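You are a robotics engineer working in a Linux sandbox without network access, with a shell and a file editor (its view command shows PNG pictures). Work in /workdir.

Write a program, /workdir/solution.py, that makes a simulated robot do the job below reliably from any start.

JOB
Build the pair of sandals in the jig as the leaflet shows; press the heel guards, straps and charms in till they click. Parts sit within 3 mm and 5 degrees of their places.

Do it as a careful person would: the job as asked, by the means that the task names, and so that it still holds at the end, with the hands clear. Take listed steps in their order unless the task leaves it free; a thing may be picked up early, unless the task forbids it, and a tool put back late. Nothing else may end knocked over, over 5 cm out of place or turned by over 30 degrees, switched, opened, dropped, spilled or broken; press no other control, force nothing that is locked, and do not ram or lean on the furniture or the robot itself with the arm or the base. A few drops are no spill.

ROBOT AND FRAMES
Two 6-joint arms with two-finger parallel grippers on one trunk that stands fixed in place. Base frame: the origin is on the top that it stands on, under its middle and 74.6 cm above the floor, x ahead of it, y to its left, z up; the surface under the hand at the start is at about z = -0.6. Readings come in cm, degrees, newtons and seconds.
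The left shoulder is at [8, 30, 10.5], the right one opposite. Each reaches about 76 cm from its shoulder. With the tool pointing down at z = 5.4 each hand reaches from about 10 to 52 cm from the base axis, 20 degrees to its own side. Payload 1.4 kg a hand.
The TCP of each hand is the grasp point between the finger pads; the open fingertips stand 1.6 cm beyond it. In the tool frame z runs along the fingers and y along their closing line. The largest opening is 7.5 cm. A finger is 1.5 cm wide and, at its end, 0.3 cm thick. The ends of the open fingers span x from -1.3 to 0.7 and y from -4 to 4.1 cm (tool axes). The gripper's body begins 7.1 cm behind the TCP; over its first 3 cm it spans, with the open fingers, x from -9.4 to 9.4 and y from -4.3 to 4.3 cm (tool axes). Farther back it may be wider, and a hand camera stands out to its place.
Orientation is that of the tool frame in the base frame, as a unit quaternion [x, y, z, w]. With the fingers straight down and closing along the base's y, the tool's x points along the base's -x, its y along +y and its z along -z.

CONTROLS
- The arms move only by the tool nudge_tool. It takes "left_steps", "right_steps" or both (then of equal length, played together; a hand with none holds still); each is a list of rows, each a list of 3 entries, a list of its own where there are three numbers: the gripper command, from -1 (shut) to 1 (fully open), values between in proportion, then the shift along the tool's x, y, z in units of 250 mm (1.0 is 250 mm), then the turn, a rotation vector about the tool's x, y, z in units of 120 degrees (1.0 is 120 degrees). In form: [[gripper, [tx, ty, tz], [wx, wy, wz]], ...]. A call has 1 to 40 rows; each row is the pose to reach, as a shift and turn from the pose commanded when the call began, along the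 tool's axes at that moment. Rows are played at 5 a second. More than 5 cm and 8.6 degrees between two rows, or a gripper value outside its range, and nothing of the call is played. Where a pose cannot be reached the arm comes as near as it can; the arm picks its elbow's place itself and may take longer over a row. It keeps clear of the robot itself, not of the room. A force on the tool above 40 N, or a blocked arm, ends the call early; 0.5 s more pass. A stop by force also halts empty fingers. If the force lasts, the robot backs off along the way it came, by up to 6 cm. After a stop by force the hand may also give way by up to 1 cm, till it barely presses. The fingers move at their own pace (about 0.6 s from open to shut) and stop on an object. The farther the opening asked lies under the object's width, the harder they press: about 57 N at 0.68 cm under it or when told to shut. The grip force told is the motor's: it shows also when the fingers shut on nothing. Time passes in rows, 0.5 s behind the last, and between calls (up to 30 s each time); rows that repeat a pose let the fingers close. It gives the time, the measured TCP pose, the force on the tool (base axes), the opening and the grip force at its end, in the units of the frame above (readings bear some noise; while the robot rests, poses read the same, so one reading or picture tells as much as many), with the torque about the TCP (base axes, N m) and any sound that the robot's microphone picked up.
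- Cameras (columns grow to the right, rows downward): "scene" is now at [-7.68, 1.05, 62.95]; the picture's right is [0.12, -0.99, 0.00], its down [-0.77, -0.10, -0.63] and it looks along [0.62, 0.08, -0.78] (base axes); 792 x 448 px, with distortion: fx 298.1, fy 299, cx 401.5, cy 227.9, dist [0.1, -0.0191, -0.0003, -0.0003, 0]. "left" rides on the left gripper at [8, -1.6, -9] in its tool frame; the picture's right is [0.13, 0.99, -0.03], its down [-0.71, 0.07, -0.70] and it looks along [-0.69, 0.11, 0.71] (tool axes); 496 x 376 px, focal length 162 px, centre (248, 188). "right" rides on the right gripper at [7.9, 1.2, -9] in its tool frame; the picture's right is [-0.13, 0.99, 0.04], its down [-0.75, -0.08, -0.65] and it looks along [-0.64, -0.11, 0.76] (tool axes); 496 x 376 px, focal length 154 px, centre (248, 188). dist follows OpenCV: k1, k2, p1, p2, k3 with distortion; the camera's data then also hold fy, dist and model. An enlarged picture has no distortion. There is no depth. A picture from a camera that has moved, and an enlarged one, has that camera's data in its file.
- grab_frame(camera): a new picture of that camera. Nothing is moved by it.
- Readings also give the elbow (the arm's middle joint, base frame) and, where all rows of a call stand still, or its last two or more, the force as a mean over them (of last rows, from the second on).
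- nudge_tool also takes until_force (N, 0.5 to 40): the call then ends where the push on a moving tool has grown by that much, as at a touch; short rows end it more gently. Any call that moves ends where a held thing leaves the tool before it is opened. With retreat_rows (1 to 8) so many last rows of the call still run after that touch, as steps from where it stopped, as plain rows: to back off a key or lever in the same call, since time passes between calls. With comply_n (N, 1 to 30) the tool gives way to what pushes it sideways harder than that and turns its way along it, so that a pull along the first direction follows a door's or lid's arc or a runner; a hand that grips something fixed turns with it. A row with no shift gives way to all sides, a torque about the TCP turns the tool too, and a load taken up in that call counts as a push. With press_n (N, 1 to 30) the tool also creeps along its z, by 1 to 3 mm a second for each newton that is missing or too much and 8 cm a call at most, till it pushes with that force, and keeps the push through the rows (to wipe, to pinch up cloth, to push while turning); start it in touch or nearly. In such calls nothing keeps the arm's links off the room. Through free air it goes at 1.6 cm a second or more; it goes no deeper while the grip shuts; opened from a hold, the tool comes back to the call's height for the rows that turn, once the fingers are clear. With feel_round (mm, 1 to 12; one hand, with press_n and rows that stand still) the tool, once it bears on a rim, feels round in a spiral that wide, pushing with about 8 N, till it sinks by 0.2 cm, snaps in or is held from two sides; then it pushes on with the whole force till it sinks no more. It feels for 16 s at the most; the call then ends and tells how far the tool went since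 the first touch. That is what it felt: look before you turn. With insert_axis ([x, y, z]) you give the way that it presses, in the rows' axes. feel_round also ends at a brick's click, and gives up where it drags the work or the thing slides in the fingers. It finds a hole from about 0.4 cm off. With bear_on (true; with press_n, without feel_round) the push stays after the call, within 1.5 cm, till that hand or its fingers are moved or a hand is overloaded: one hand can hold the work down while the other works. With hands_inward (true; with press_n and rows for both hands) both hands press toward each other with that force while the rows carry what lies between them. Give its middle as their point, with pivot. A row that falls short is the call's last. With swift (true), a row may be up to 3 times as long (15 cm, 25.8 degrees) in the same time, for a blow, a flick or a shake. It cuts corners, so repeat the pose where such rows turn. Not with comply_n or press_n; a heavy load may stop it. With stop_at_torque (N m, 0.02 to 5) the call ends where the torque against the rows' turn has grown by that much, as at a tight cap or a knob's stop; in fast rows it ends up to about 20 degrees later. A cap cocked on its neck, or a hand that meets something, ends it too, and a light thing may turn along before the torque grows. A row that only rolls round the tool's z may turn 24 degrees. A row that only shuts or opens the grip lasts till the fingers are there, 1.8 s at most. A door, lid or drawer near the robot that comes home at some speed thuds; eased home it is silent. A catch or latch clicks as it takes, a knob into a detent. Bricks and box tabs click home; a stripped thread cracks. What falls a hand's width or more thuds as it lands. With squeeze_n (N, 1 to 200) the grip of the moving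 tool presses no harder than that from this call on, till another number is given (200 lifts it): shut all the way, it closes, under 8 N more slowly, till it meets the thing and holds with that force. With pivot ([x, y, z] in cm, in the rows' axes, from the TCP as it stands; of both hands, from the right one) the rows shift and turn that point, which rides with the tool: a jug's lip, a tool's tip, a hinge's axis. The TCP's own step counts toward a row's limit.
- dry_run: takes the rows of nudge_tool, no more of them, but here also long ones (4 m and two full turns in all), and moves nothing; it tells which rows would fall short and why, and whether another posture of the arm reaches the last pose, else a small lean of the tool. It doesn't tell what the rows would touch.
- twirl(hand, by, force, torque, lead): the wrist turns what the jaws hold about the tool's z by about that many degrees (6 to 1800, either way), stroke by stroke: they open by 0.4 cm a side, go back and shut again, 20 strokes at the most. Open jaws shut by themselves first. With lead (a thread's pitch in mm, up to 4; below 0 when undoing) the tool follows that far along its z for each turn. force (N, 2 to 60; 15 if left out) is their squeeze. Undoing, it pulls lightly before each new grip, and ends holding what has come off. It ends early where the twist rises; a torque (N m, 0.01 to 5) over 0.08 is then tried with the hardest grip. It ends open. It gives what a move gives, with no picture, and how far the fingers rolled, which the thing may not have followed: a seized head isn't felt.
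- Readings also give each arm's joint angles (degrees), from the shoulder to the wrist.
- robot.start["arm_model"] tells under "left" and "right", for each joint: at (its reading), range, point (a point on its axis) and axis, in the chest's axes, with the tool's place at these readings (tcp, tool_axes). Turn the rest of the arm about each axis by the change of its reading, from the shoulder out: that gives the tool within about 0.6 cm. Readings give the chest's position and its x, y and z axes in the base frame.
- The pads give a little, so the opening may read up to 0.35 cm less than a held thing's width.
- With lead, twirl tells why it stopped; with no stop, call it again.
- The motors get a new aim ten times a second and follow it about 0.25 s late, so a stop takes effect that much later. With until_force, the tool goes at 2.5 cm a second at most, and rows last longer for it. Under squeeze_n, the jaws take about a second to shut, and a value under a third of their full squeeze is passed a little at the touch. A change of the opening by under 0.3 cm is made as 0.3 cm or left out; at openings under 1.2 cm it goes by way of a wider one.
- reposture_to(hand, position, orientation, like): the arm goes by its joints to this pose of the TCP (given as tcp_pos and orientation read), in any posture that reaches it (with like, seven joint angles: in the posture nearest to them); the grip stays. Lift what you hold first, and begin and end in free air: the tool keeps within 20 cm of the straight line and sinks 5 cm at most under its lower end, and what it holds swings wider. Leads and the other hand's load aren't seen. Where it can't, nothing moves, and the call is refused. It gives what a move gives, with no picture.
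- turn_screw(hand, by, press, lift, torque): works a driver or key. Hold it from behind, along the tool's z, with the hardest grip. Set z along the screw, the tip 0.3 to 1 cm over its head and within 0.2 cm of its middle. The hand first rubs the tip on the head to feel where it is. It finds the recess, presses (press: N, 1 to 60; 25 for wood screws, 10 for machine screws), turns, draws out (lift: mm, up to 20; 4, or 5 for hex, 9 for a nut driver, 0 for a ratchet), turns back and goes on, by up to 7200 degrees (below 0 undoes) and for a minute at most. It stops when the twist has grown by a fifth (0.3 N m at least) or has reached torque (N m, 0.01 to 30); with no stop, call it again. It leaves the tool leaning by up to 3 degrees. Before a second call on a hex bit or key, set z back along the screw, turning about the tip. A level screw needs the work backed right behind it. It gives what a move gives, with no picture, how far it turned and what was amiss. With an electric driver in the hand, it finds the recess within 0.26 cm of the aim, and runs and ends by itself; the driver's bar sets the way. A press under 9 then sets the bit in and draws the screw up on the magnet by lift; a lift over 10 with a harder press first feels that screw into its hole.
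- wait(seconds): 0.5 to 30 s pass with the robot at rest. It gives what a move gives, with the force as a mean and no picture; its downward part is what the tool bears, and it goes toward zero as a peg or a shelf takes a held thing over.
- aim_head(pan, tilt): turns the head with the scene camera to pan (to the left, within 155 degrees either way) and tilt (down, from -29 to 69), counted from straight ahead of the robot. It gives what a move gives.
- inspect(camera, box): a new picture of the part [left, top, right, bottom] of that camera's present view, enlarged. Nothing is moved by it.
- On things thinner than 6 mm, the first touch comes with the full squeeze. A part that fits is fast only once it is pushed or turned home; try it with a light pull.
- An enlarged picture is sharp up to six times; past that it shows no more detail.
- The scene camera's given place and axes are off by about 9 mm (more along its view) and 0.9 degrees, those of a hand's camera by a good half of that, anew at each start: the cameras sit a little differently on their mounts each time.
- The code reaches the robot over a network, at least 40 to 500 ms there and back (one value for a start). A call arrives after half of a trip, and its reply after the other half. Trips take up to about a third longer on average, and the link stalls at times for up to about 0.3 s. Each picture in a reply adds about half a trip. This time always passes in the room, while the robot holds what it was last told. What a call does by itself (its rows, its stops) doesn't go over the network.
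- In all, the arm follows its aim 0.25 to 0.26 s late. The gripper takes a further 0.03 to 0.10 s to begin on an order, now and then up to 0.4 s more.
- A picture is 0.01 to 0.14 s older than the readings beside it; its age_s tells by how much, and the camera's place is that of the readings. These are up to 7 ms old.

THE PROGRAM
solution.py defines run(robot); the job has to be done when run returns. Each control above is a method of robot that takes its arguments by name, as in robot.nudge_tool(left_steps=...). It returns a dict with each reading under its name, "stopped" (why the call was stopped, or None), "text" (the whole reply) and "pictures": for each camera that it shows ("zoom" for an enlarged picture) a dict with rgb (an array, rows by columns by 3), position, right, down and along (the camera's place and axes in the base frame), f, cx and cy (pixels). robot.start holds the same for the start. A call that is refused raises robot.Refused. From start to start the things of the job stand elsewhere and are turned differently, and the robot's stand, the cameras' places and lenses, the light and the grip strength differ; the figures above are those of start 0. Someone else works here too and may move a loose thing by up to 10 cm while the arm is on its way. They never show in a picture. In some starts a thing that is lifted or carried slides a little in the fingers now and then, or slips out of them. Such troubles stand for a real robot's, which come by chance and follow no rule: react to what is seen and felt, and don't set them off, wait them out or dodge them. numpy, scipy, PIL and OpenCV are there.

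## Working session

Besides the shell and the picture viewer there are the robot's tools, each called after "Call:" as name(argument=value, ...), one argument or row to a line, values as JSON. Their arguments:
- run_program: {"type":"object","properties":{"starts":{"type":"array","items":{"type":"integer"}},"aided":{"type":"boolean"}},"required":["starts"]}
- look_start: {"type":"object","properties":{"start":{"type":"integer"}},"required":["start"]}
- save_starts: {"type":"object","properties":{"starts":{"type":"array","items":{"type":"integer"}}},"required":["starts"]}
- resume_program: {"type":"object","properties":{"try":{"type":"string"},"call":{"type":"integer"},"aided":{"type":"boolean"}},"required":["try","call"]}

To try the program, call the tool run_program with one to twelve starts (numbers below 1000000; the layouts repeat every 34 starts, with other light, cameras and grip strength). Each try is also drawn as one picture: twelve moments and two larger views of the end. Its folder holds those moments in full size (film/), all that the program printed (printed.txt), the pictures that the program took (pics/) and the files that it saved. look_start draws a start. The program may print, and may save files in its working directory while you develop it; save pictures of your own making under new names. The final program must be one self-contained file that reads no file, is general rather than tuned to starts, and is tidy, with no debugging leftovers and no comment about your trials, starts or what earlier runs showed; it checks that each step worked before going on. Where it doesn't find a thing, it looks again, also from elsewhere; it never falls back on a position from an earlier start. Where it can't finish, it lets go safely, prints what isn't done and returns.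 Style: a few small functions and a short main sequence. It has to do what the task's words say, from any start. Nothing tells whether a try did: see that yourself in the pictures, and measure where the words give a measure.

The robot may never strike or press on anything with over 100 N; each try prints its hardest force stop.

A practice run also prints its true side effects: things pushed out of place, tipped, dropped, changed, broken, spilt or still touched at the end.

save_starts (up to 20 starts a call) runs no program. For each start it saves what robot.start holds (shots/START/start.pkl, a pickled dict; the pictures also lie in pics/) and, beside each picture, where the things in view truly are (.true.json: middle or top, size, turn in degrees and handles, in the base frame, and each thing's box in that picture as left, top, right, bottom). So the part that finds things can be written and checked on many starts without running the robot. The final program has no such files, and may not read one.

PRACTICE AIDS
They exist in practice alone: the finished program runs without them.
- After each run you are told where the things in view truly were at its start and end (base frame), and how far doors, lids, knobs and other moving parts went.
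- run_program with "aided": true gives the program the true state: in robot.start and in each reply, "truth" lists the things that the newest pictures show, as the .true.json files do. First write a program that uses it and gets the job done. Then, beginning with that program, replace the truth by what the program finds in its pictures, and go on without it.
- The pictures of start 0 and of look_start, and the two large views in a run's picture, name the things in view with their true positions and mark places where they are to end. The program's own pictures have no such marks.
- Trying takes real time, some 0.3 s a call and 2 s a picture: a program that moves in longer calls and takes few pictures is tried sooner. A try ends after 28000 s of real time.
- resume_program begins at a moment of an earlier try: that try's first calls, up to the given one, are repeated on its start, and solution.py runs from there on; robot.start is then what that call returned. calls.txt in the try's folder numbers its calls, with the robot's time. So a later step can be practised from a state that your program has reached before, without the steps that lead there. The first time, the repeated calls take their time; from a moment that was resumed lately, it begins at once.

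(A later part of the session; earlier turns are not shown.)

```bash
cd /workdir
cat > lib.py <<'E'
import numpy as np, cv2
from scipy.spatial.transform import Rotation as Rot
np.set_printoptions(precision=2,suppress=True,linewidth=160)
def rot(axis,deg):
    a=np.eye(3)['xyz'.index(axis)] if isinstance(axis,str) else np.asarray(axis,float)/np.linalg.norm(axis)
    return cv2.Rodrigues(a*np.radians(deg))[0]
def pose(R=np.eye(3),p=(0,0,0)):
    T=np.eye(4);T[:3,:3]=R;T[:3,3]=p;return T
def inv(T): return pose(T[:3,:3].T,-T[:3,:3].T@T[:3,3])
def rvec(R): return Rot.from_matrix(R).as_rotvec(degrees=True)
def rmat(v): return cv2.Rodrigues(np.radians(np.asarray(v,float)))[0]
DOWN=np.diag([-1.,1,-1])
SIGN={'left':1,'right':-1}
L1,L2,A2=26.4,np.hypot(6,24.5),np.degrees(np.arctan2(-6,24.5))
TOOL=np.array([4.4,0,16.63])
def fk(side,q):
    R1=rot('z',q[0]);b=np.array([6,30*SIGN[side],10.5])
    p=np.array([2.,0,0])+rot('y',q[1])@[0,0,L1]+rot('y',q[1]+q[2]+A2)@[0,0,L2]+rot('y',q[1]+q[2]+q[3])@[0,0,7.4]
    R=R1@rot('y',q[1]+q[2]+q[3])@rot('x',q[4])@rot('z',q[5])
    return pose(R,b+R1@p+R@TOOL)
def limits(side):
    return np.array([[-173,148] if side=='left' else [-148,173],[-88,118],[2,175],[-88,88],[-88,88],[-118,118]],float)
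def ik(side,T):
    R=T[:3,:3];w=T[:3,3]-R@TOOL-[6,30*SIGN[side],10.5]
    q1=np.degrees(np.arctan2(w[1],w[0]));M=rot('z',-q1)@R
    a=np.degrees(np.arctan2(M[0,2],M[2,2]))
    if a<-45:a+=360
    q5=np.degrees(-np.arcsin(np.clip(M[1,2],-1,1)));q6=np.degrees(np.arctan2(M[1,0],M[1,1]))
    x=np.hypot(w[0],w[1])-2-7.4*np.sin(np.radians(a));z=w[2]-7.4*np.cos(np.radians(a))
    c=(x*x+z*z-L1*L1-L2*L2)/(2*L1*L2)
    if abs(c)>1:return None
    e=np.arccos(c);q2=np.degrees(np.arctan2(x,z)-np.arctan2(L2*np.sin(e),L1+L2*np.cos(e)));q3=np.degrees(e)-A2
    return np.array([q1,q2,q3,a-q2-q3,q5,q6])
def margin(side,q):
    if q is None:return -99
    l=limits(side);return min((q-l[:,0]).min(),(l[:,1]-q).min())
def joints(side,r):
    j=r[side+'_joint angles'];s=-SIGN[side]
    return np.array([s*j[0],j[1],j[3],j[4],s*(j[5]-90),s*j[6]])
def tcp(side,r): return pose(Rot.from_quat(r[side+'_orientation']).as_matrix(),r[side+'_tcp_pos'])
def campose(p):
    R=np.array([p['right'],p['down'],p['along']]).T;u,_,v=np.linalg.svd(R)
    return pose(u@v,p['position'])
class Arm:
    def __init__(s,robot,side):
        s.robot,s.side=robot,side;s.r=robot.start;s.grip=1.0
    @property
    def T(s):return tcp(s.side,s.r)
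    @property
    def q(s):return joints(s.side,s.r)
    def play(s,Ts,grip=None,**kw):
        if grip is not None:s.grip=grip
        I=inv(s.T)
        rows=[[s.grip,list((I@T)[:3,3]/25),list(rvec((I@T)[:3,:3])/120)] for T in Ts]
        s.r=s.robot.nudge_tool(**{s.side+'_steps':rows},**kw);return s.r
    def line(s,T,step=3.,astep=7.,**kw):
        A=s.T;d=T[:3,3]-A[:3,3];w=rvec(A[:3,:3].T@T[:3,:3])
        n=int(max(np.linalg.norm(d)/step,np.linalg.norm(w)/astep))+1
        return s.play([pose(A[:3,:3]@rmat(w*k/n),A[:3,3]+d*k/n) for k in range(1,n+1)],**kw)
    def jmove(s,T,**kw):
        q0,q1=s.q,ik(s.side,T)
        assert margin(s.side,q1)>0,(q1,T)
        for n in range(1,80):
            Ts=[fk(s.side,q0+(q1-q0)*k/n) for k in range(n+1)]
            if all(np.linalg.norm(a[:3,3]-b[:3,3])<4 and np.linalg.norm(rvec(a[:3,:3].T@b[:3,:3]))<7.5 for a,b in zip(Ts,Ts[1:])):break
        Ts=Ts[1:]
        while Ts:
            s.play(Ts[:40],**kw);Ts=Ts[40:]
        return s.r
def project(p,X):
    C=inv(campose(p));x=np.atleast_2d(X)@C[:3,:3].T+C[:3,3];u=x[:,:2]/x[:,2:]
    if 'dist' in p and p['dist'] is not None:
        k=p['dist'];r2=(u**2).sum(1,keepdims=True);u=u*(1+k[0]*r2+k[1]*r2**2)
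    return u*[p['f'],p.get('fy',p['f'])]+[p['cx'],p['cy']]
def zoom(robot,cam,p,X,size):
    "enlarge the ball of this size around X; p = a whole picture's data"
    u=project(p,X)[0];d=(np.asarray(X)-p['position'])@p['along'];h=p['f']*size/d/2
    H,W=p['rgb'].shape[:2]
    b=[max(0,u[0]-h),max(0,u[1]-h),min(W,u[0]+h),min(H,u[1]+h)]
    return robot.inspect(camera=cam,box=[int(round(v)) for v in b])
E
python3 - <<'E'
from lib import *
import pickle
for s in (0,1,5):
  d=pickle.load(open(f'shots/{s}/start.pkl','rb'))
  for side in SIGN:
    q=joints(side,d);print(q,ik(side,tcp(side,d)),fk(side,q)[:3,3],d[side+'_tcp_pos'])
# reach, tool down
for tilt in (-45,-30,-15,0,15,30,45,60,90):
  out=[]
  for z in (1,5,10,15,20,25):
    ok=[x for x in range(6,90) if margin('left',ik('left',pose(rot('y',-tilt)@DOWN,[x,30,z])))>1]
    out.append((z,ok[0],ok[-1]) if ok else None)
  print(tilt,out)
E
cat > solution.py <<'E'
import sys,os,time
sys.path.insert(0,'/workdir')
print(os.getcwd(),os.listdir('.'))
from lib import *
def run(robot):
    L,R=Arm(robot,'left'),Arm(robot,'right')
    t=time.time()
    r=L.jmove(pose(rot('z',50)@DOWN,[28,55,12]));print(time.time()-t,r['text'],list(r),list(r['pictures']))
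    # right hand side on, for the scene camera
    for yaw in (0,90):
        T=pose(rot('z',yaw)@rot('y',-50)@DOWN,[45,-10,22]) if yaw==0 else pose(rot('z',90)@DOWN,[35,-5,12])
        t=time.time();r=R.jmove(T);print(time.time()-t,R.T,T)
        t=time.time();p=robot.grab_frame(camera='scene')['pictures']['scene'];print(time.time()-t)
        t=time.time();zoom(robot,'scene',p,(R.T@[0,0,-6,1])[:3],28);print(time.time()-t)
        p=robot.grab_frame(camera='right')['pictures']['right']
        r=zoom(robot,'right',p,R.T[:3,3],9);print(r['text'],r['pictures']['zoom']['rgb'].shape)
    R.play([R.T]*3,grip=-1)
    r=zoom(robot,'right',p,R.T[:3,3],9)
    p=robot.grab_frame(camera='scene')['pictures']['scene']
    zoom(robot,'scene',p,(R.T@[0,0,-6,1])[:3],28)
E
```

```text
[-0.6 25.1 76.1 79.6  0.5 -0.6] [-0.56 25.06 76.14 79.49  0.58 -0.67] [39.66 29.46 11.57] [39.69, 29.45, 11.57]
[ 0.5 26.1 73.6 81.6 -0.7  0.6] [ 0.51 26.03 73.72 81.51 -0.59  0.62] [ 39.83 -29.46  12.07] [39.82, -29.48, 12.06]
[-0.6 25.3 73.9 82.4  0.6 -0.7] [-0.57 25.3  73.98 82.43  0.48 -0.67] [39.35 29.42 12.48] [39.31, 29.48, 12.45]
[ 0.4 26.8 71.5 83.5 -0.5  0.8] [ 0.46 26.89 71.47 83.58 -0.48  0.79] [ 39.86 -29.56  12.59] [39.84, -29.53, 12.55]
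[-0.5 25.  76.1 79.3  0.5 -0.8] [-0.51 24.93 76.17 79.24  0.46 -0.74] [39.78 29.5  11.6 ] [39.78, 29.51, 11.61]
[ 0.5 26.1 73.5 81.8 -0.7  0.7] [ 0.46 26.12 73.57 81.8  -0.7   0.68] [ 39.78 -29.45  12.12] [39.76, -29.47, 12.09]
-45 [(1, 6, 27), (5, 6, 22), None, None, None, None]
-30 [(1, 6, 35), (5, 6, 31), None, None, None, None]
-15 [(1, 6, 44), (5, 6, 41), (10, 11, 34), None, None, None]
0 [(1, 6, 52), (5, 6, 50), (10, 10, 46), (15, 17, 39), None, None]
15 [(1, 7, 59), (5, 8, 58), (10, 10, 55), (15, 14, 52), (20, 20, 45), None]
30 [(1, 12, 66), (5, 11, 64), (10, 11, 62), (15, 12, 59), (20, 15, 56), (25, 20, 51)]
45 [(1, 19, 72), (5, 17, 71), (10, 15, 69), (15, 15, 67), (20, 15, 64), (25, 15, 60)]
60 [(1, 33, 77), (5, 24, 77), (10, 22, 75), (15, 19, 74), (20, 19, 71), (25, 19, 68)]
90 [(1, 58, 83), (5, 53, 83), (10, 41, 83), (15, 30, 82), (20, 28, 81), (25, 24, 80)]
```

Call:
run_program(
  starts=[0],
)

```text
start 0: the program ran to its end; ended at 11 s after 15 calls; force stops 0; side effects: none; picture: runs/006_start0/film.png
truly, at the start (base frame, cm): left-foot sandal sole middle [42.6, -45.7, 0.5], turned -108.0 degrees; round heel cushion middle [41.9, 19.6, -0.2], turned 24.0 degrees; square toe cushion middle [21.4, 4.5, -0.2], turned 162.0 degrees; left-foot footbed middle [20.2, 20.3, -0.1], turned 94.0 degrees; right-foot sandal sole middle [35.5, 40.5, 0.5], turned -61.0 degrees; round heel cushion middle [38.9, -17.7, -0.2], turned -42.0 degrees; square toe cushion middle [46.6, -20.1, -0.2], turned 146.0 degrees; right-foot footbed middle [58.6, -26.1, -0.1], turned 175.0 degrees; orange heel guard middle [33.8, -26.8, 0.5], turned 134.0 degrees; orange sandal strap middle [33.3, 15.5, 1.7], turned 85.0 degrees; yellow star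 charm middle [21.1, -10.3, 0.1], turned -25.0 degrees; blue ball charm middle [38.1, -14.3, 0.5], turned 117.0 degrees; white cloud charm middle [45.8, 10.0, 0.0], turned 38.0 degrees; teal heel guard middle [15.2, -7.8, 0.5], turned -8.0 degrees; teal sandal strap middle [17.3, -31.9, 1.7], turned -153.0 degrees; purple flower charm middle [60.1, -26.5, 1.0], turned 105.0 degrees
truly, at the end (base frame, cm): left-foot sandal sole middle [42.6, -45.7, 0.5], turned -108.0 degrees; round heel cushion middle [41.9, 19.6, -0.2], turned 24.0 degrees; square toe cushion middle [21.4, 4.5, -0.2], turned 162.0 degrees; left-foot footbed middle [20.2, 20.3, -0.1], turned 94.0 degrees; right-foot sandal sole middle [35.5, 40.5, 0.5], turned -61.0 degrees; round heel cushion middle [38.9, -17.7, -0.2], turned -42.0 degrees; square toe cushion middle [46.6, -20.1, -0.2], turned 146.0 degrees; right-foot footbed middle [58.6, -26.1, -0.1], turned 175.0 degrees; orange heel guard middle [33.8, -26.8, 0.5], turned 134.0 degrees; orange sandal strap middle [33.3, 15.5, 1.7], turned 85.0 degrees; yellow star charm middle [21.1, -10.3, 0.1], turned -25.0 degrees; blue ball charm middle [38.1, -14.3, 0.5], turned 117.0 degrees; white cloud charm middle [45.8, 10.0, 0.0], turned 38.0 degrees; teal heel guard middle [15.2, -7.8, 0.5], turned -8.0 degrees; teal sandal strap middle [17.3, -31.9, 1.7], turned -153.0 degrees; red heart charm middle [23.9, -16.1, 0.1], turned -114.0 degrees
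/workdir/runs/006_start0 ['.link', 'solution.py', 'printed.txt', 'pics']
1.0702099800109863 time_s: 2.3
left_tcp_pos: [28.03, 55.03, 11.83]
left_orientation: [-0.423, 0.906, 0.002, -0.005]
left_contact_force: [-0.1, 0.0, -0.5]
left_torque: [0.03, -0.03, 0.02]
left_grip_width: 7.49
left_gripper_force: 0.0
left_joint angles: [-48.6, 24.0, 0.0, 77.1, 79.4, 90.5, 1.4]
left_elbow: [14.4, 39.5, 34.59]
right_tcp_pos: [39.83, -29.43, 12.05]
right_orientation: [0.001, 1.0, 0.006, -0.011]
right_contact_force: [-0.9, -0.5, 0.1]
right_torque: [0.02, -0.03, -0.03]
right_grip_width: 7.49
right_gripper_force: 0.0
right_joint angles: [0.6, 26.1, 0.0, 73.6, 81.6, 89.3, 0.6]
right_elbow: [19.58, -29.88, 34.21]
left joints allow a turn about the tool's z of: [120.0, -120.0]
chest position: [-0.01, 0.01, 10.51]
chest axes: [[1.0, 0.0001, 0.0], [-0.0001, 1.0, 0.0], [0.0, 0.0, 1.0]]
head pan, tilt: [7.2, 51.2] ['stopped', 'text', 'time_s', 'left_tcp_pos', 'left_orientation', 'left_contact_force', 'left_torque', 'left_grip_width', 'left_gripper_force', 'left_joint angles', 'left_elbow', 'right_tcp_pos', 'right_orientation', 'right_contact_force', 'right_torque', 'right_grip_width', 'right_gripper_force', 'right_joint angles', 'right_elbow', "left joints allow a turn about the tool's z of", 'chest position', 'chest axes', 'head pan, tilt', 'pictures'] []
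0.9673528671264648 [[ -0.66  -0.     0.75  45.12]
 [ -0.01   1.    -0.   -10.15]
 [ -0.75  -0.01  -0.66  21.5 ]
 [  0.     0.     0.     1.  ]] [[ -0.64   0.     0.77  45.  ]
 [  0.     1.     0.   -10.  ]
 [ -0.77   0.    -0.64  22.  ]
 [  0.     0.     0.     1.  ]]
0.6825268268585205
0.5238327980041504
3.27 times; it has an f, cx and cy of its own (376, 496, 3)
1.599745512008667 [[-0.02 -1.    0.04 35.32]
 [-1.    0.02  0.01 -5.06]
 [-0.01 -0.04 -1.   12.61]
 [ 0.    0.    0.    1.  ]] [[-0. -1.  0. 35.]
 [-1.  0.  0. -5.]
 [ 0.  0. -1. 12.]
 [ 0.  0.  0.  1.]]
0.5852704048156738
0.4816279411315918
3.30 times; it has an f, cx and cy of its own (376, 496, 3)
```

```bash
cd /workdir; cat > mont.py <<'E'
import sys,cv2,numpy as np
def mont(ims,cols,out,h=None,labels=None):
    ims=[cv2.imread(i) if isinstance(i,str) else i for i in ims]
    h=h or max(i.shape[0] for i in ims)
    ims=[cv2.resize(i,(int(i.shape[1]*h/i.shape[0]),h),interpolation=cv2.INTER_AREA if h<i.shape[0] else cv2.INTER_CUBIC) for i in ims]
    if labels:
        for i,l in zip(ims,labels):cv2.putText(i,str(l),(3,14),0,.45,(0,0,0),3);cv2.putText(i,str(l),(3,14),0,.45,(0,255,255),1)
    rows=[np.hstack(ims[k:k+cols]) for k in range(0,len(ims),cols)]
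    W=max(r.shape[1] for r in rows)
    cv2.imwrite(out,np.vstack([np.pad(r,((0,0),(0,W-r.shape[1]),(0,0))) for r in rows]))
if __name__=='__main__':
    g=float(sys.argv[3]);fs=sys.argv[4:]
    mont([(255*(cv2.imread(f)/255)**g).astype('uint8') for f in fs],int(sys.argv[1]),'v/a.png',int(sys.argv[2]),[f.split('/')[-1][:-4] for f in fs])
E
ls runs/006_start0/pics/*.png; cd runs/006_start0/pics; cd /workdir; python3 mont.py 2 400 0.6 runs/006_start0/pics/*zoom.png
```

```text
runs/006_start0/pics/000_left.png
runs/006_start0/pics/000_right.png
runs/006_start0/pics/000_scene.png
runs/006_start0/pics/003_scene.png
runs/006_start0/pics/004_zoom.png
runs/006_start0/pics/005_right.png
runs/006_start0/pics/006_zoom.png
runs/006_start0/pics/008_scene.png
runs/006_start0/pics/009_zoom.png
runs/006_start0/pics/010_right.png
runs/006_start0/pics/011_zoom.png
runs/006_start0/pics/013_zoom.png
runs/006_start0/pics/014_scene.png
runs/006_start0/pics/015_zoom.png
```

View /workdir/v/a.png

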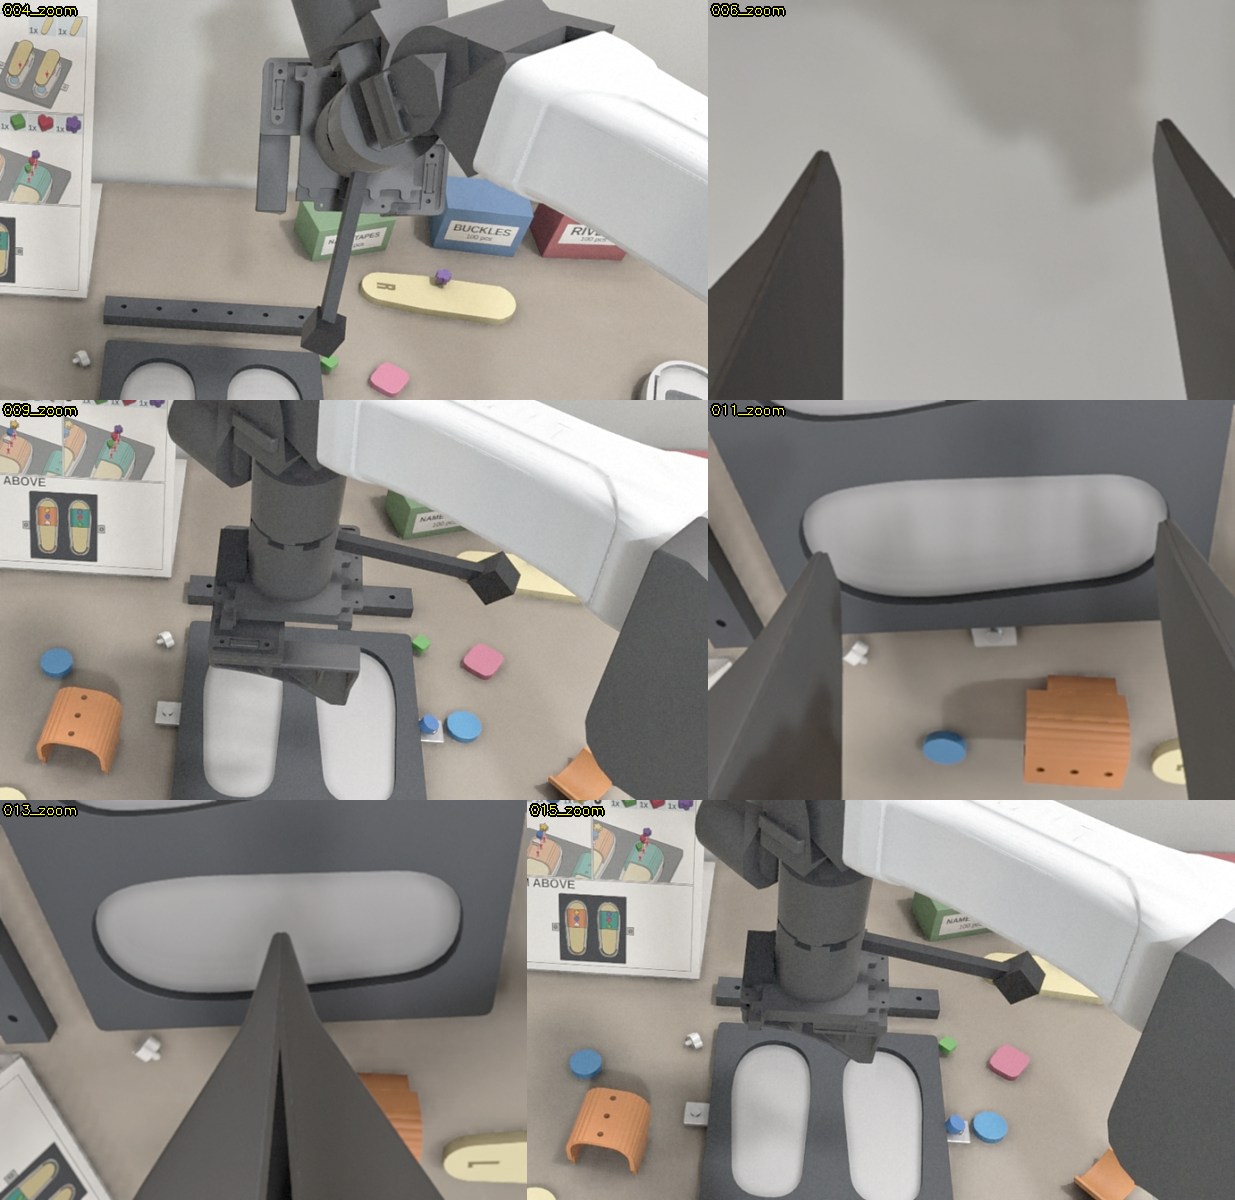

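```bash
cd /workdir; cat >> lib.py <<'E'
def mount(robot,side):
    return inv(tcp(side,robot.start))@campose(robot.start['pictures'][side])
def viewpose(side,M,X,az,el,dist,zmin=6,q0=None,up=(12,28)):
    "tool pose whose camera sees X from this azimuth/elevation"
    X=np.asarray(X,float);d=rot('z',az)@rot('y',-el)@[1,0,0];c=X+dist*d;best=None
    for roll in range(0,360,10):
        for u in up:
            z=-d;x=np.cross([0,0,1.],z) if el<89 else np.array([0,1.,0]);x/=np.linalg.norm(x)
            Rc=np.array([x,np.cross(z,x),z]).T@rot('z',roll)@rot('x',-u)
            T=pose(Rc,c)@inv(M);q=ik(side,T);m=margin(side,q)
            low=min((T@[x,y,z,1])[2] for x,y,z in[(0,4,1.6),(0,-4,1.6),(-9,5,-7),(-9,-5,-7),(2,5,-7),(2,-5,-7),(9,0,-7)])
            if m<4 or low<zmin:continue
            s=min(m,25)-u/2-(np.abs(q-q0).max()/10 if q0 is not None else 0)
            if best is None or s>best[0]:best=s,T
    return best and best[1]
def safe_move(A,T,z=13):
    "lift, move by joints, lower"
    def up(T):
        for dz in np.arange(max(0,z-T[2,3]),-.01,-1):
            U=T.copy();U[2,3]+=dz
            if margin(A.side,ik(A.side,U))>1:return U
        return T
    U=up(A.T)
    if U[2,3]>A.T[2,3]+.5:A.line(U)
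    A.jmove(up(T));A.jmove(T)
E
cat > solution.py <<'E'
import sys,os,time,pickle
sys.path.insert(0,'/workdir')
from lib import *
def run(robot):
    L,R=Arm(robot,'left'),Arm(robot,'right');arms={'left':L,'right':R}
    P={s:robot.start['pictures'][s] for s in arms};M={s:mount(robot,s) for s in arms}
    def shoot(side,X,az,el,dist,size,zmin=5.5):
        A=arms[side];T=viewpose(side,M[side],X,az,el,dist,zmin,A.q)
        if T is None:print('none',X,az,el,dist);return
        safe_move(A,T)
        C=A.T@M[side];p=dict(P[side],position=C[:3,3],right=C[:3,0],down=C[:3,1],along=C[:3,2])
        zoom(robot,side,p,X,size)
    # fingers from the side
    R.jmove(pose(rot('z',90)@DOWN,[35,-6,14]))
    X=(R.T@[0,0,-3,1])[:3]
    L.jmove(pose(rot('z',-90)@rot('y',-50)@DOWN,[35,14,16]))
    p=robot.grab_frame(camera='left')['pictures']['left'];zoom(robot,'left',p,X,16)
    R.jmove(pose(DOWN,[35,-6,14]));R.play([R.T]*3,grip=-1)
    zoom(robot,'left',p,X,16);zoom(robot,'left',p,X-[0,0,3],6)
    R.play([R.T]*3,grip=1)
    L.jmove(pose(DOWN,[35,30,13]));R.jmove(pose(DOWN,[35,-30,13]))
    s=[35.5,40.5,1]
    shoot('left',s,0,89.5,20,24)
    shoot('left',[39,42.5,1],-150,70,17,12)
    shoot('left',[31.5,38.3,1],-60,60,17,12)
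    shoot('left',[33.3,15.5,2],90,30,20,11)
    shoot('left',[33.3,15.5,2],175,40,20,11)
    shoot('left',[20.2,20.3,0],0,89.5,20,24)
    shoot('left',[45.8,10,0],130,60,17,6)
    L.jmove(pose(rot('z',30)@DOWN,[35,45,13]))
    shoot('right',[33.8,-26.8,.5],0,89.5,18,10)
    shoot('right',[33.8,-26.8,.5],-136,40,18,10)
    shoot('right',[38.1,-14.3,.5],-136,50,18,7)
    shoot('right',[21.1,-10.3,.1],-90,45,18,6)
    shoot('right',[23.9,-16.1,.1],-90,55,18,6)
    shoot('right',[46.6,-19,0],-90,80,18,12)
    shoot('right',[59,-26.3,0],180,45,18,9)
E
```

```text
(no output)
```

Call:
run_program(
  starts=[0],
)

```text
start 0: the program crashed; ended at 7 s after 4 calls; force stops 0; side effects: none; picture: runs/007_start0/film.png
truly, at the start (base frame, cm): left-foot sandal sole middle [42.6, -45.7, 0.5], turned -108.0 degrees; round heel cushion middle [41.9, 19.6, -0.2], turned 24.0 degrees; square toe cushion middle [21.4, 4.5, -0.2], turned 162.0 degrees; left-foot footbed middle [20.2, 20.3, -0.1], turned 94.0 degrees; right-foot sandal sole middle [35.5, 40.5, 0.5], turned -61.0 degrees; round heel cushion middle [38.9, -17.7, -0.2], turned -42.0 degrees; square toe cushion middle [46.6, -20.1, -0.2], turned 146.0 degrees; right-foot footbed middle [58.6, -26.1, -0.1], turned 175.0 degrees; orange heel guard middle [33.8, -26.8, 0.5], turned 134.0 degrees; orange sandal strap middle [33.3, 15.5, 1.7], turned 85.0 degrees; yellow star charm middle [21.1, -10.3, 0.1], turned -25.0 degrees; blue ball charm middle [38.1, -14.3, 0.5], turned 117.0 degrees; white cloud charm middle [45.8, 10.0, 0.0], turned 38.0 degrees; teal heel guard middle [15.2, -7.8, 0.5], turned -8.0 degrees; teal sandal strap middle [17.3, -31.9, 1.7], turned -153.0 degrees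; purple flower charm middle [60.1, -26.5, 1.0], turned 105.0 degrees
truly, at the end (base frame, cm): left-foot sandal sole middle [42.6, -45.7, 0.5], turned -108.0 degrees; round heel cushion middle [41.9, 19.6, -0.2], turned 24.0 degrees; square toe cushion middle [21.4, 4.5, -0.2], turned 162.0 degrees; left-foot footbed middle [20.2, 20.3, -0.1], turned 94.0 degrees; right-foot sandal sole middle [35.5, 40.5, 0.5], turned -61.0 degrees; round heel cushion middle [38.9, -17.7, -0.2], turned -42.0 degrees; square toe cushion middle [46.6, -20.1, -0.2], turned 146.0 degrees; right-foot footbed middle [58.6, -26.1, -0.1], turned 175.0 degrees; orange heel guard middle [33.8, -26.8, 0.5], turned 134.0 degrees; orange sandal strap middle [33.3, 15.5, 1.7], turned 85.0 degrees; yellow star charm middle [21.1, -10.3, 0.1], turned -25.0 degrees; blue ball charm middle [38.1, -14.3, 0.5], turned 117.0 degrees; white cloud charm middle [45.8, 10.0, 0.0], turned 38.0 degrees; teal heel guard middle [15.2, -7.8, 0.5], turned -8.0 degrees; teal sandal strap middle [17.3, -31.9, 1.7], turned -153.0 degrees; red heart charm middle [23.9, -16.1, 0.1], turned -114.0 degrees
Traceback (most recent call last):
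  File "solution.py", line 18, in run
    R.jmove(pose(DOWN,[35,-6,14]));R.play([R.T]*3,grip=-1)
    ~~~~~~~^^^^^^^^^^^^^^^^^^^^^^^
  File "/workdir/lib.py", line 62, in jmove
    assert margin(s.side,q1)>0,(q1,T)
           ^^^^^^^^^^^^^^^^^^^
AssertionError: (array([35.7 , 33.33, 57.9 , 88.77, -0.  , 35.7 ]), array([[-1.,  0.,  0., 35.],
       [ 0.,  1.,  0., -6.],
       [ 0.,  0., -1., 14.],
       [ 0.,  0.,  0.,  1.]]))
```

```bash
cd /workdir; sed -i 's/R.jmove(pose(DOWN,\[35,-6,14\]))/R.jmove(pose(DOWN,[35,-6,12]))/; s/L.jmove(pose(DOWN,\[35,30,13\]));R.jmove(pose(DOWN,\[35,-30,13\]))/L.jmove(pose(DOWN,[35,30,12]));R.jmove(pose(DOWN,[35,-30,12]))/; s/\[35,45,13\]/[30,45,12]/' solution.py
```

```text
(no output)
```

Call:
run_program(
  starts=[0],
)

```text
start 0: the program ran to its end; ended at 97 s after 68 calls; force stops 0; side effects: none; picture: runs/008_start0/film.png
truly, at the start (base frame, cm): left-foot sandal sole middle [42.6, -45.7, 0.5], turned -108.0 degrees; round heel cushion middle [41.9, 19.6, -0.2], turned 24.0 degrees; square toe cushion middle [21.4, 4.5, -0.2], turned 162.0 degrees; left-foot footbed middle [20.2, 20.3, -0.1], turned 94.0 degrees; right-foot sandal sole middle [35.5, 40.5, 0.5], turned -61.0 degrees; round heel cushion middle [38.9, -17.7, -0.2], turned -42.0 degrees; square toe cushion middle [46.6, -20.1, -0.2], turned 146.0 degrees; right-foot footbed middle [58.6, -26.1, -0.1], turned 175.0 degrees; orange heel guard middle [33.8, -26.8, 0.5], turned 134.0 degrees; orange sandal strap middle [33.3, 15.5, 1.7], turned 85.0 degrees; yellow star charm middle [21.1, -10.3, 0.1], turned -25.0 degrees; blue ball charm middle [38.1, -14.3, 0.5], turned 117.0 degrees; white cloud charm middle [45.8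, 10.0, 0.0], turned 38.0 degrees; teal heel guard middle [15.2, -7.8, 0.5], turned -8.0 degrees; teal sandal strap middle [17.3, -31.9, 1.7], turned -153.0 degrees; purple flower charm middle [60.1, -26.5, 1.0], turned 105.0 degrees
truly, at the end (base frame, cm): left-foot sandal sole middle [42.6, -45.7, 0.5], turned -108.0 degrees; round heel cushion middle [41.9, 19.6, -0.2], turned 24.0 degrees; square toe cushion middle [21.4, 4.5, -0.2], turned 162.0 degrees; left-foot footbed middle [20.2, 20.3, -0.1], turned 94.0 degrees; right-foot sandal sole middle [35.5, 40.5, 0.5], turned -61.0 degrees; round heel cushion middle [38.9, -17.7, -0.2], turned -42.0 degrees; square toe cushion middle [46.6, -20.1, -0.2], turned 146.0 degrees; right-foot footbed middle [58.6, -26.1, -0.1], turned 175.0 degrees; orange heel guard middle [33.8, -26.8, 0.5], turned 134.0 degrees; orange sandal strap middle [33.3, 15.5, 1.7], turned 85.0 degrees; yellow star charm middle [21.1, -10.3, 0.1], turned -25.0 degrees; blue ball charm middle [38.1, -14.3, 0.5], turned 117.0 degrees; white cloud charm middle [45.8, 10.0, 0.0], turned 38.0 degrees; teal heel guard middle [15.2, -7.8, 0.5], turned -8.0 degrees; teal sandal strap middle [17.3, -31.9, 1.7], turned -153.0 degrees; purple flower charm middle [60.1, -26.5, 1.0], turned 105.0 degrees
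```

```bash
cd /workdir; f=(runs/008_start0/pics/*zoom.png); echo ${#f[@]}; python3 mont.py 3 376 0.7 ${f[@]:0:9}; cp v/a.png v/b.png;  python3 mont.py 3 376 0.7 ${f[@]:9}
```

```text
17
```

View /workdir/v/b.png

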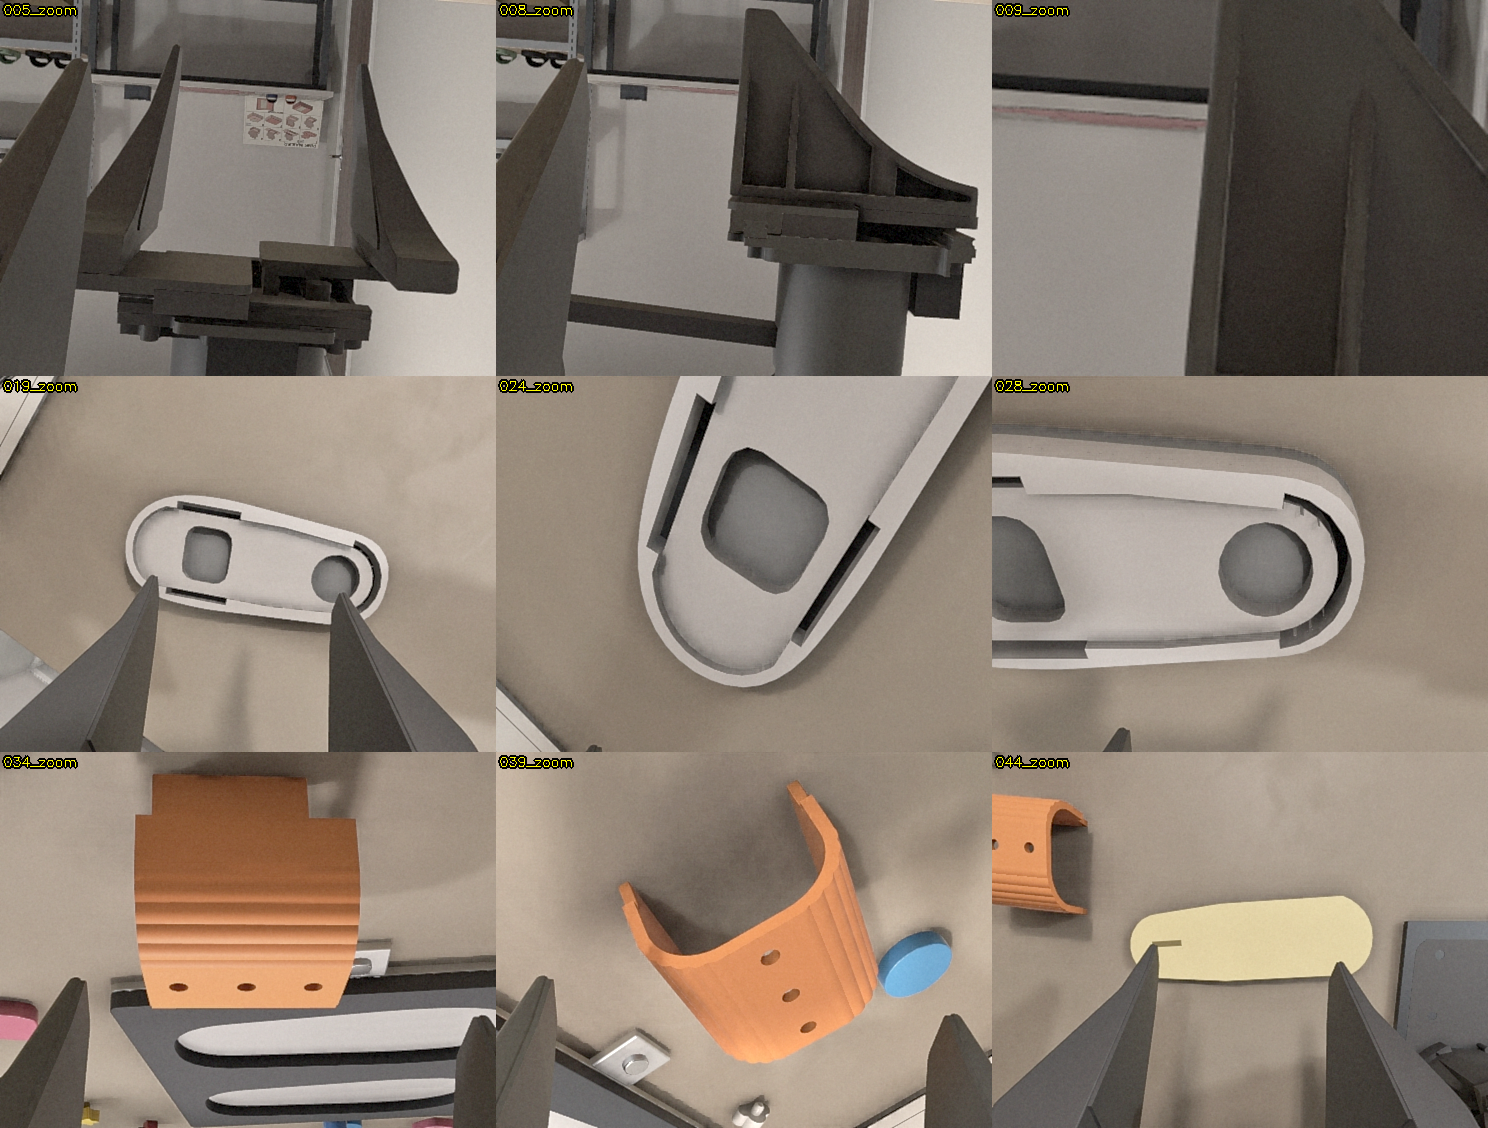

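View /workdir/v/a.png

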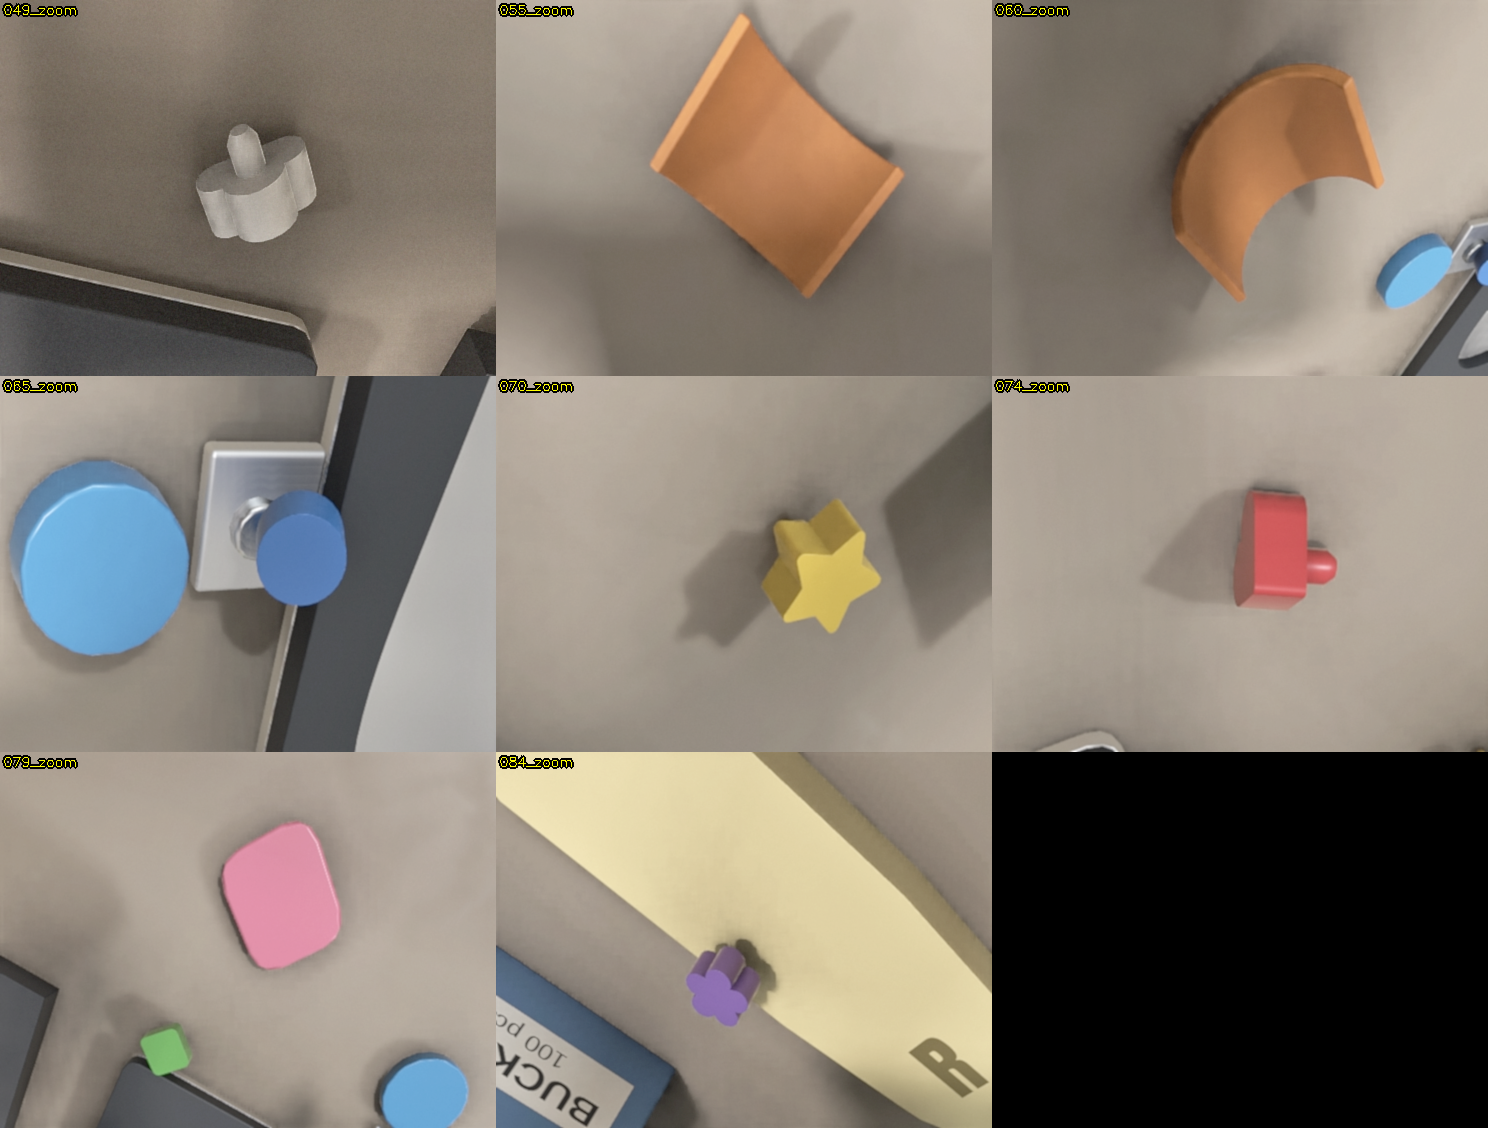

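```bash
cd /workdir
cat > solution.py <<'E'
import sys,os,time,pickle
sys.path.insert(0,'/workdir')
from lib import *
def run(robot):
    t0=time.time()
    R=Arm(robot,'right')
    T=pose(rot('z',90)@DOWN,[35,-5,8])
    R.jmove(T)
    def rep(tag):
        A=R.T;print(tag,(A[:3,3]-T[:3,3])*10,rvec(A[:3,:3]@T[:3,:3].T),np.array(R.r['right_contact_force']),R.r['time_s'])
    rep('arrive')
    def shift(ds,**kw):
        A=R.T;R.play([pose(A[:3,:3],A[:3,3]+d) for d in ds],**kw)
    for ax in range(3):
        e=np.eye(3)[ax]
        for k in (1,1,1,1,1,-1,-1,-1,-1,-1,-1,-1): shift([e*.1*k]);rep('xyz'[ax]+str(k))
    for i in range(6):
        R.line(T);rep('servo')
    R.r=robot.wait(seconds=3);rep('wait')
    for rep_ in range(3):
        q=R.q;Ts=[fk('right',q+np.array([1,1,1,2,2,2])*a) for a in (1.5,-1.2,1,-.8,.65,-.5,.4,-.3,.2,-.1,0)]
        D=inv(fk('right',q));R.play([R.T@D@x for x in Ts]);rep('dither')
        R.line(T);rep('servo')
    print(time.time()-t0, t0)
E
```

```text
(no output)
```

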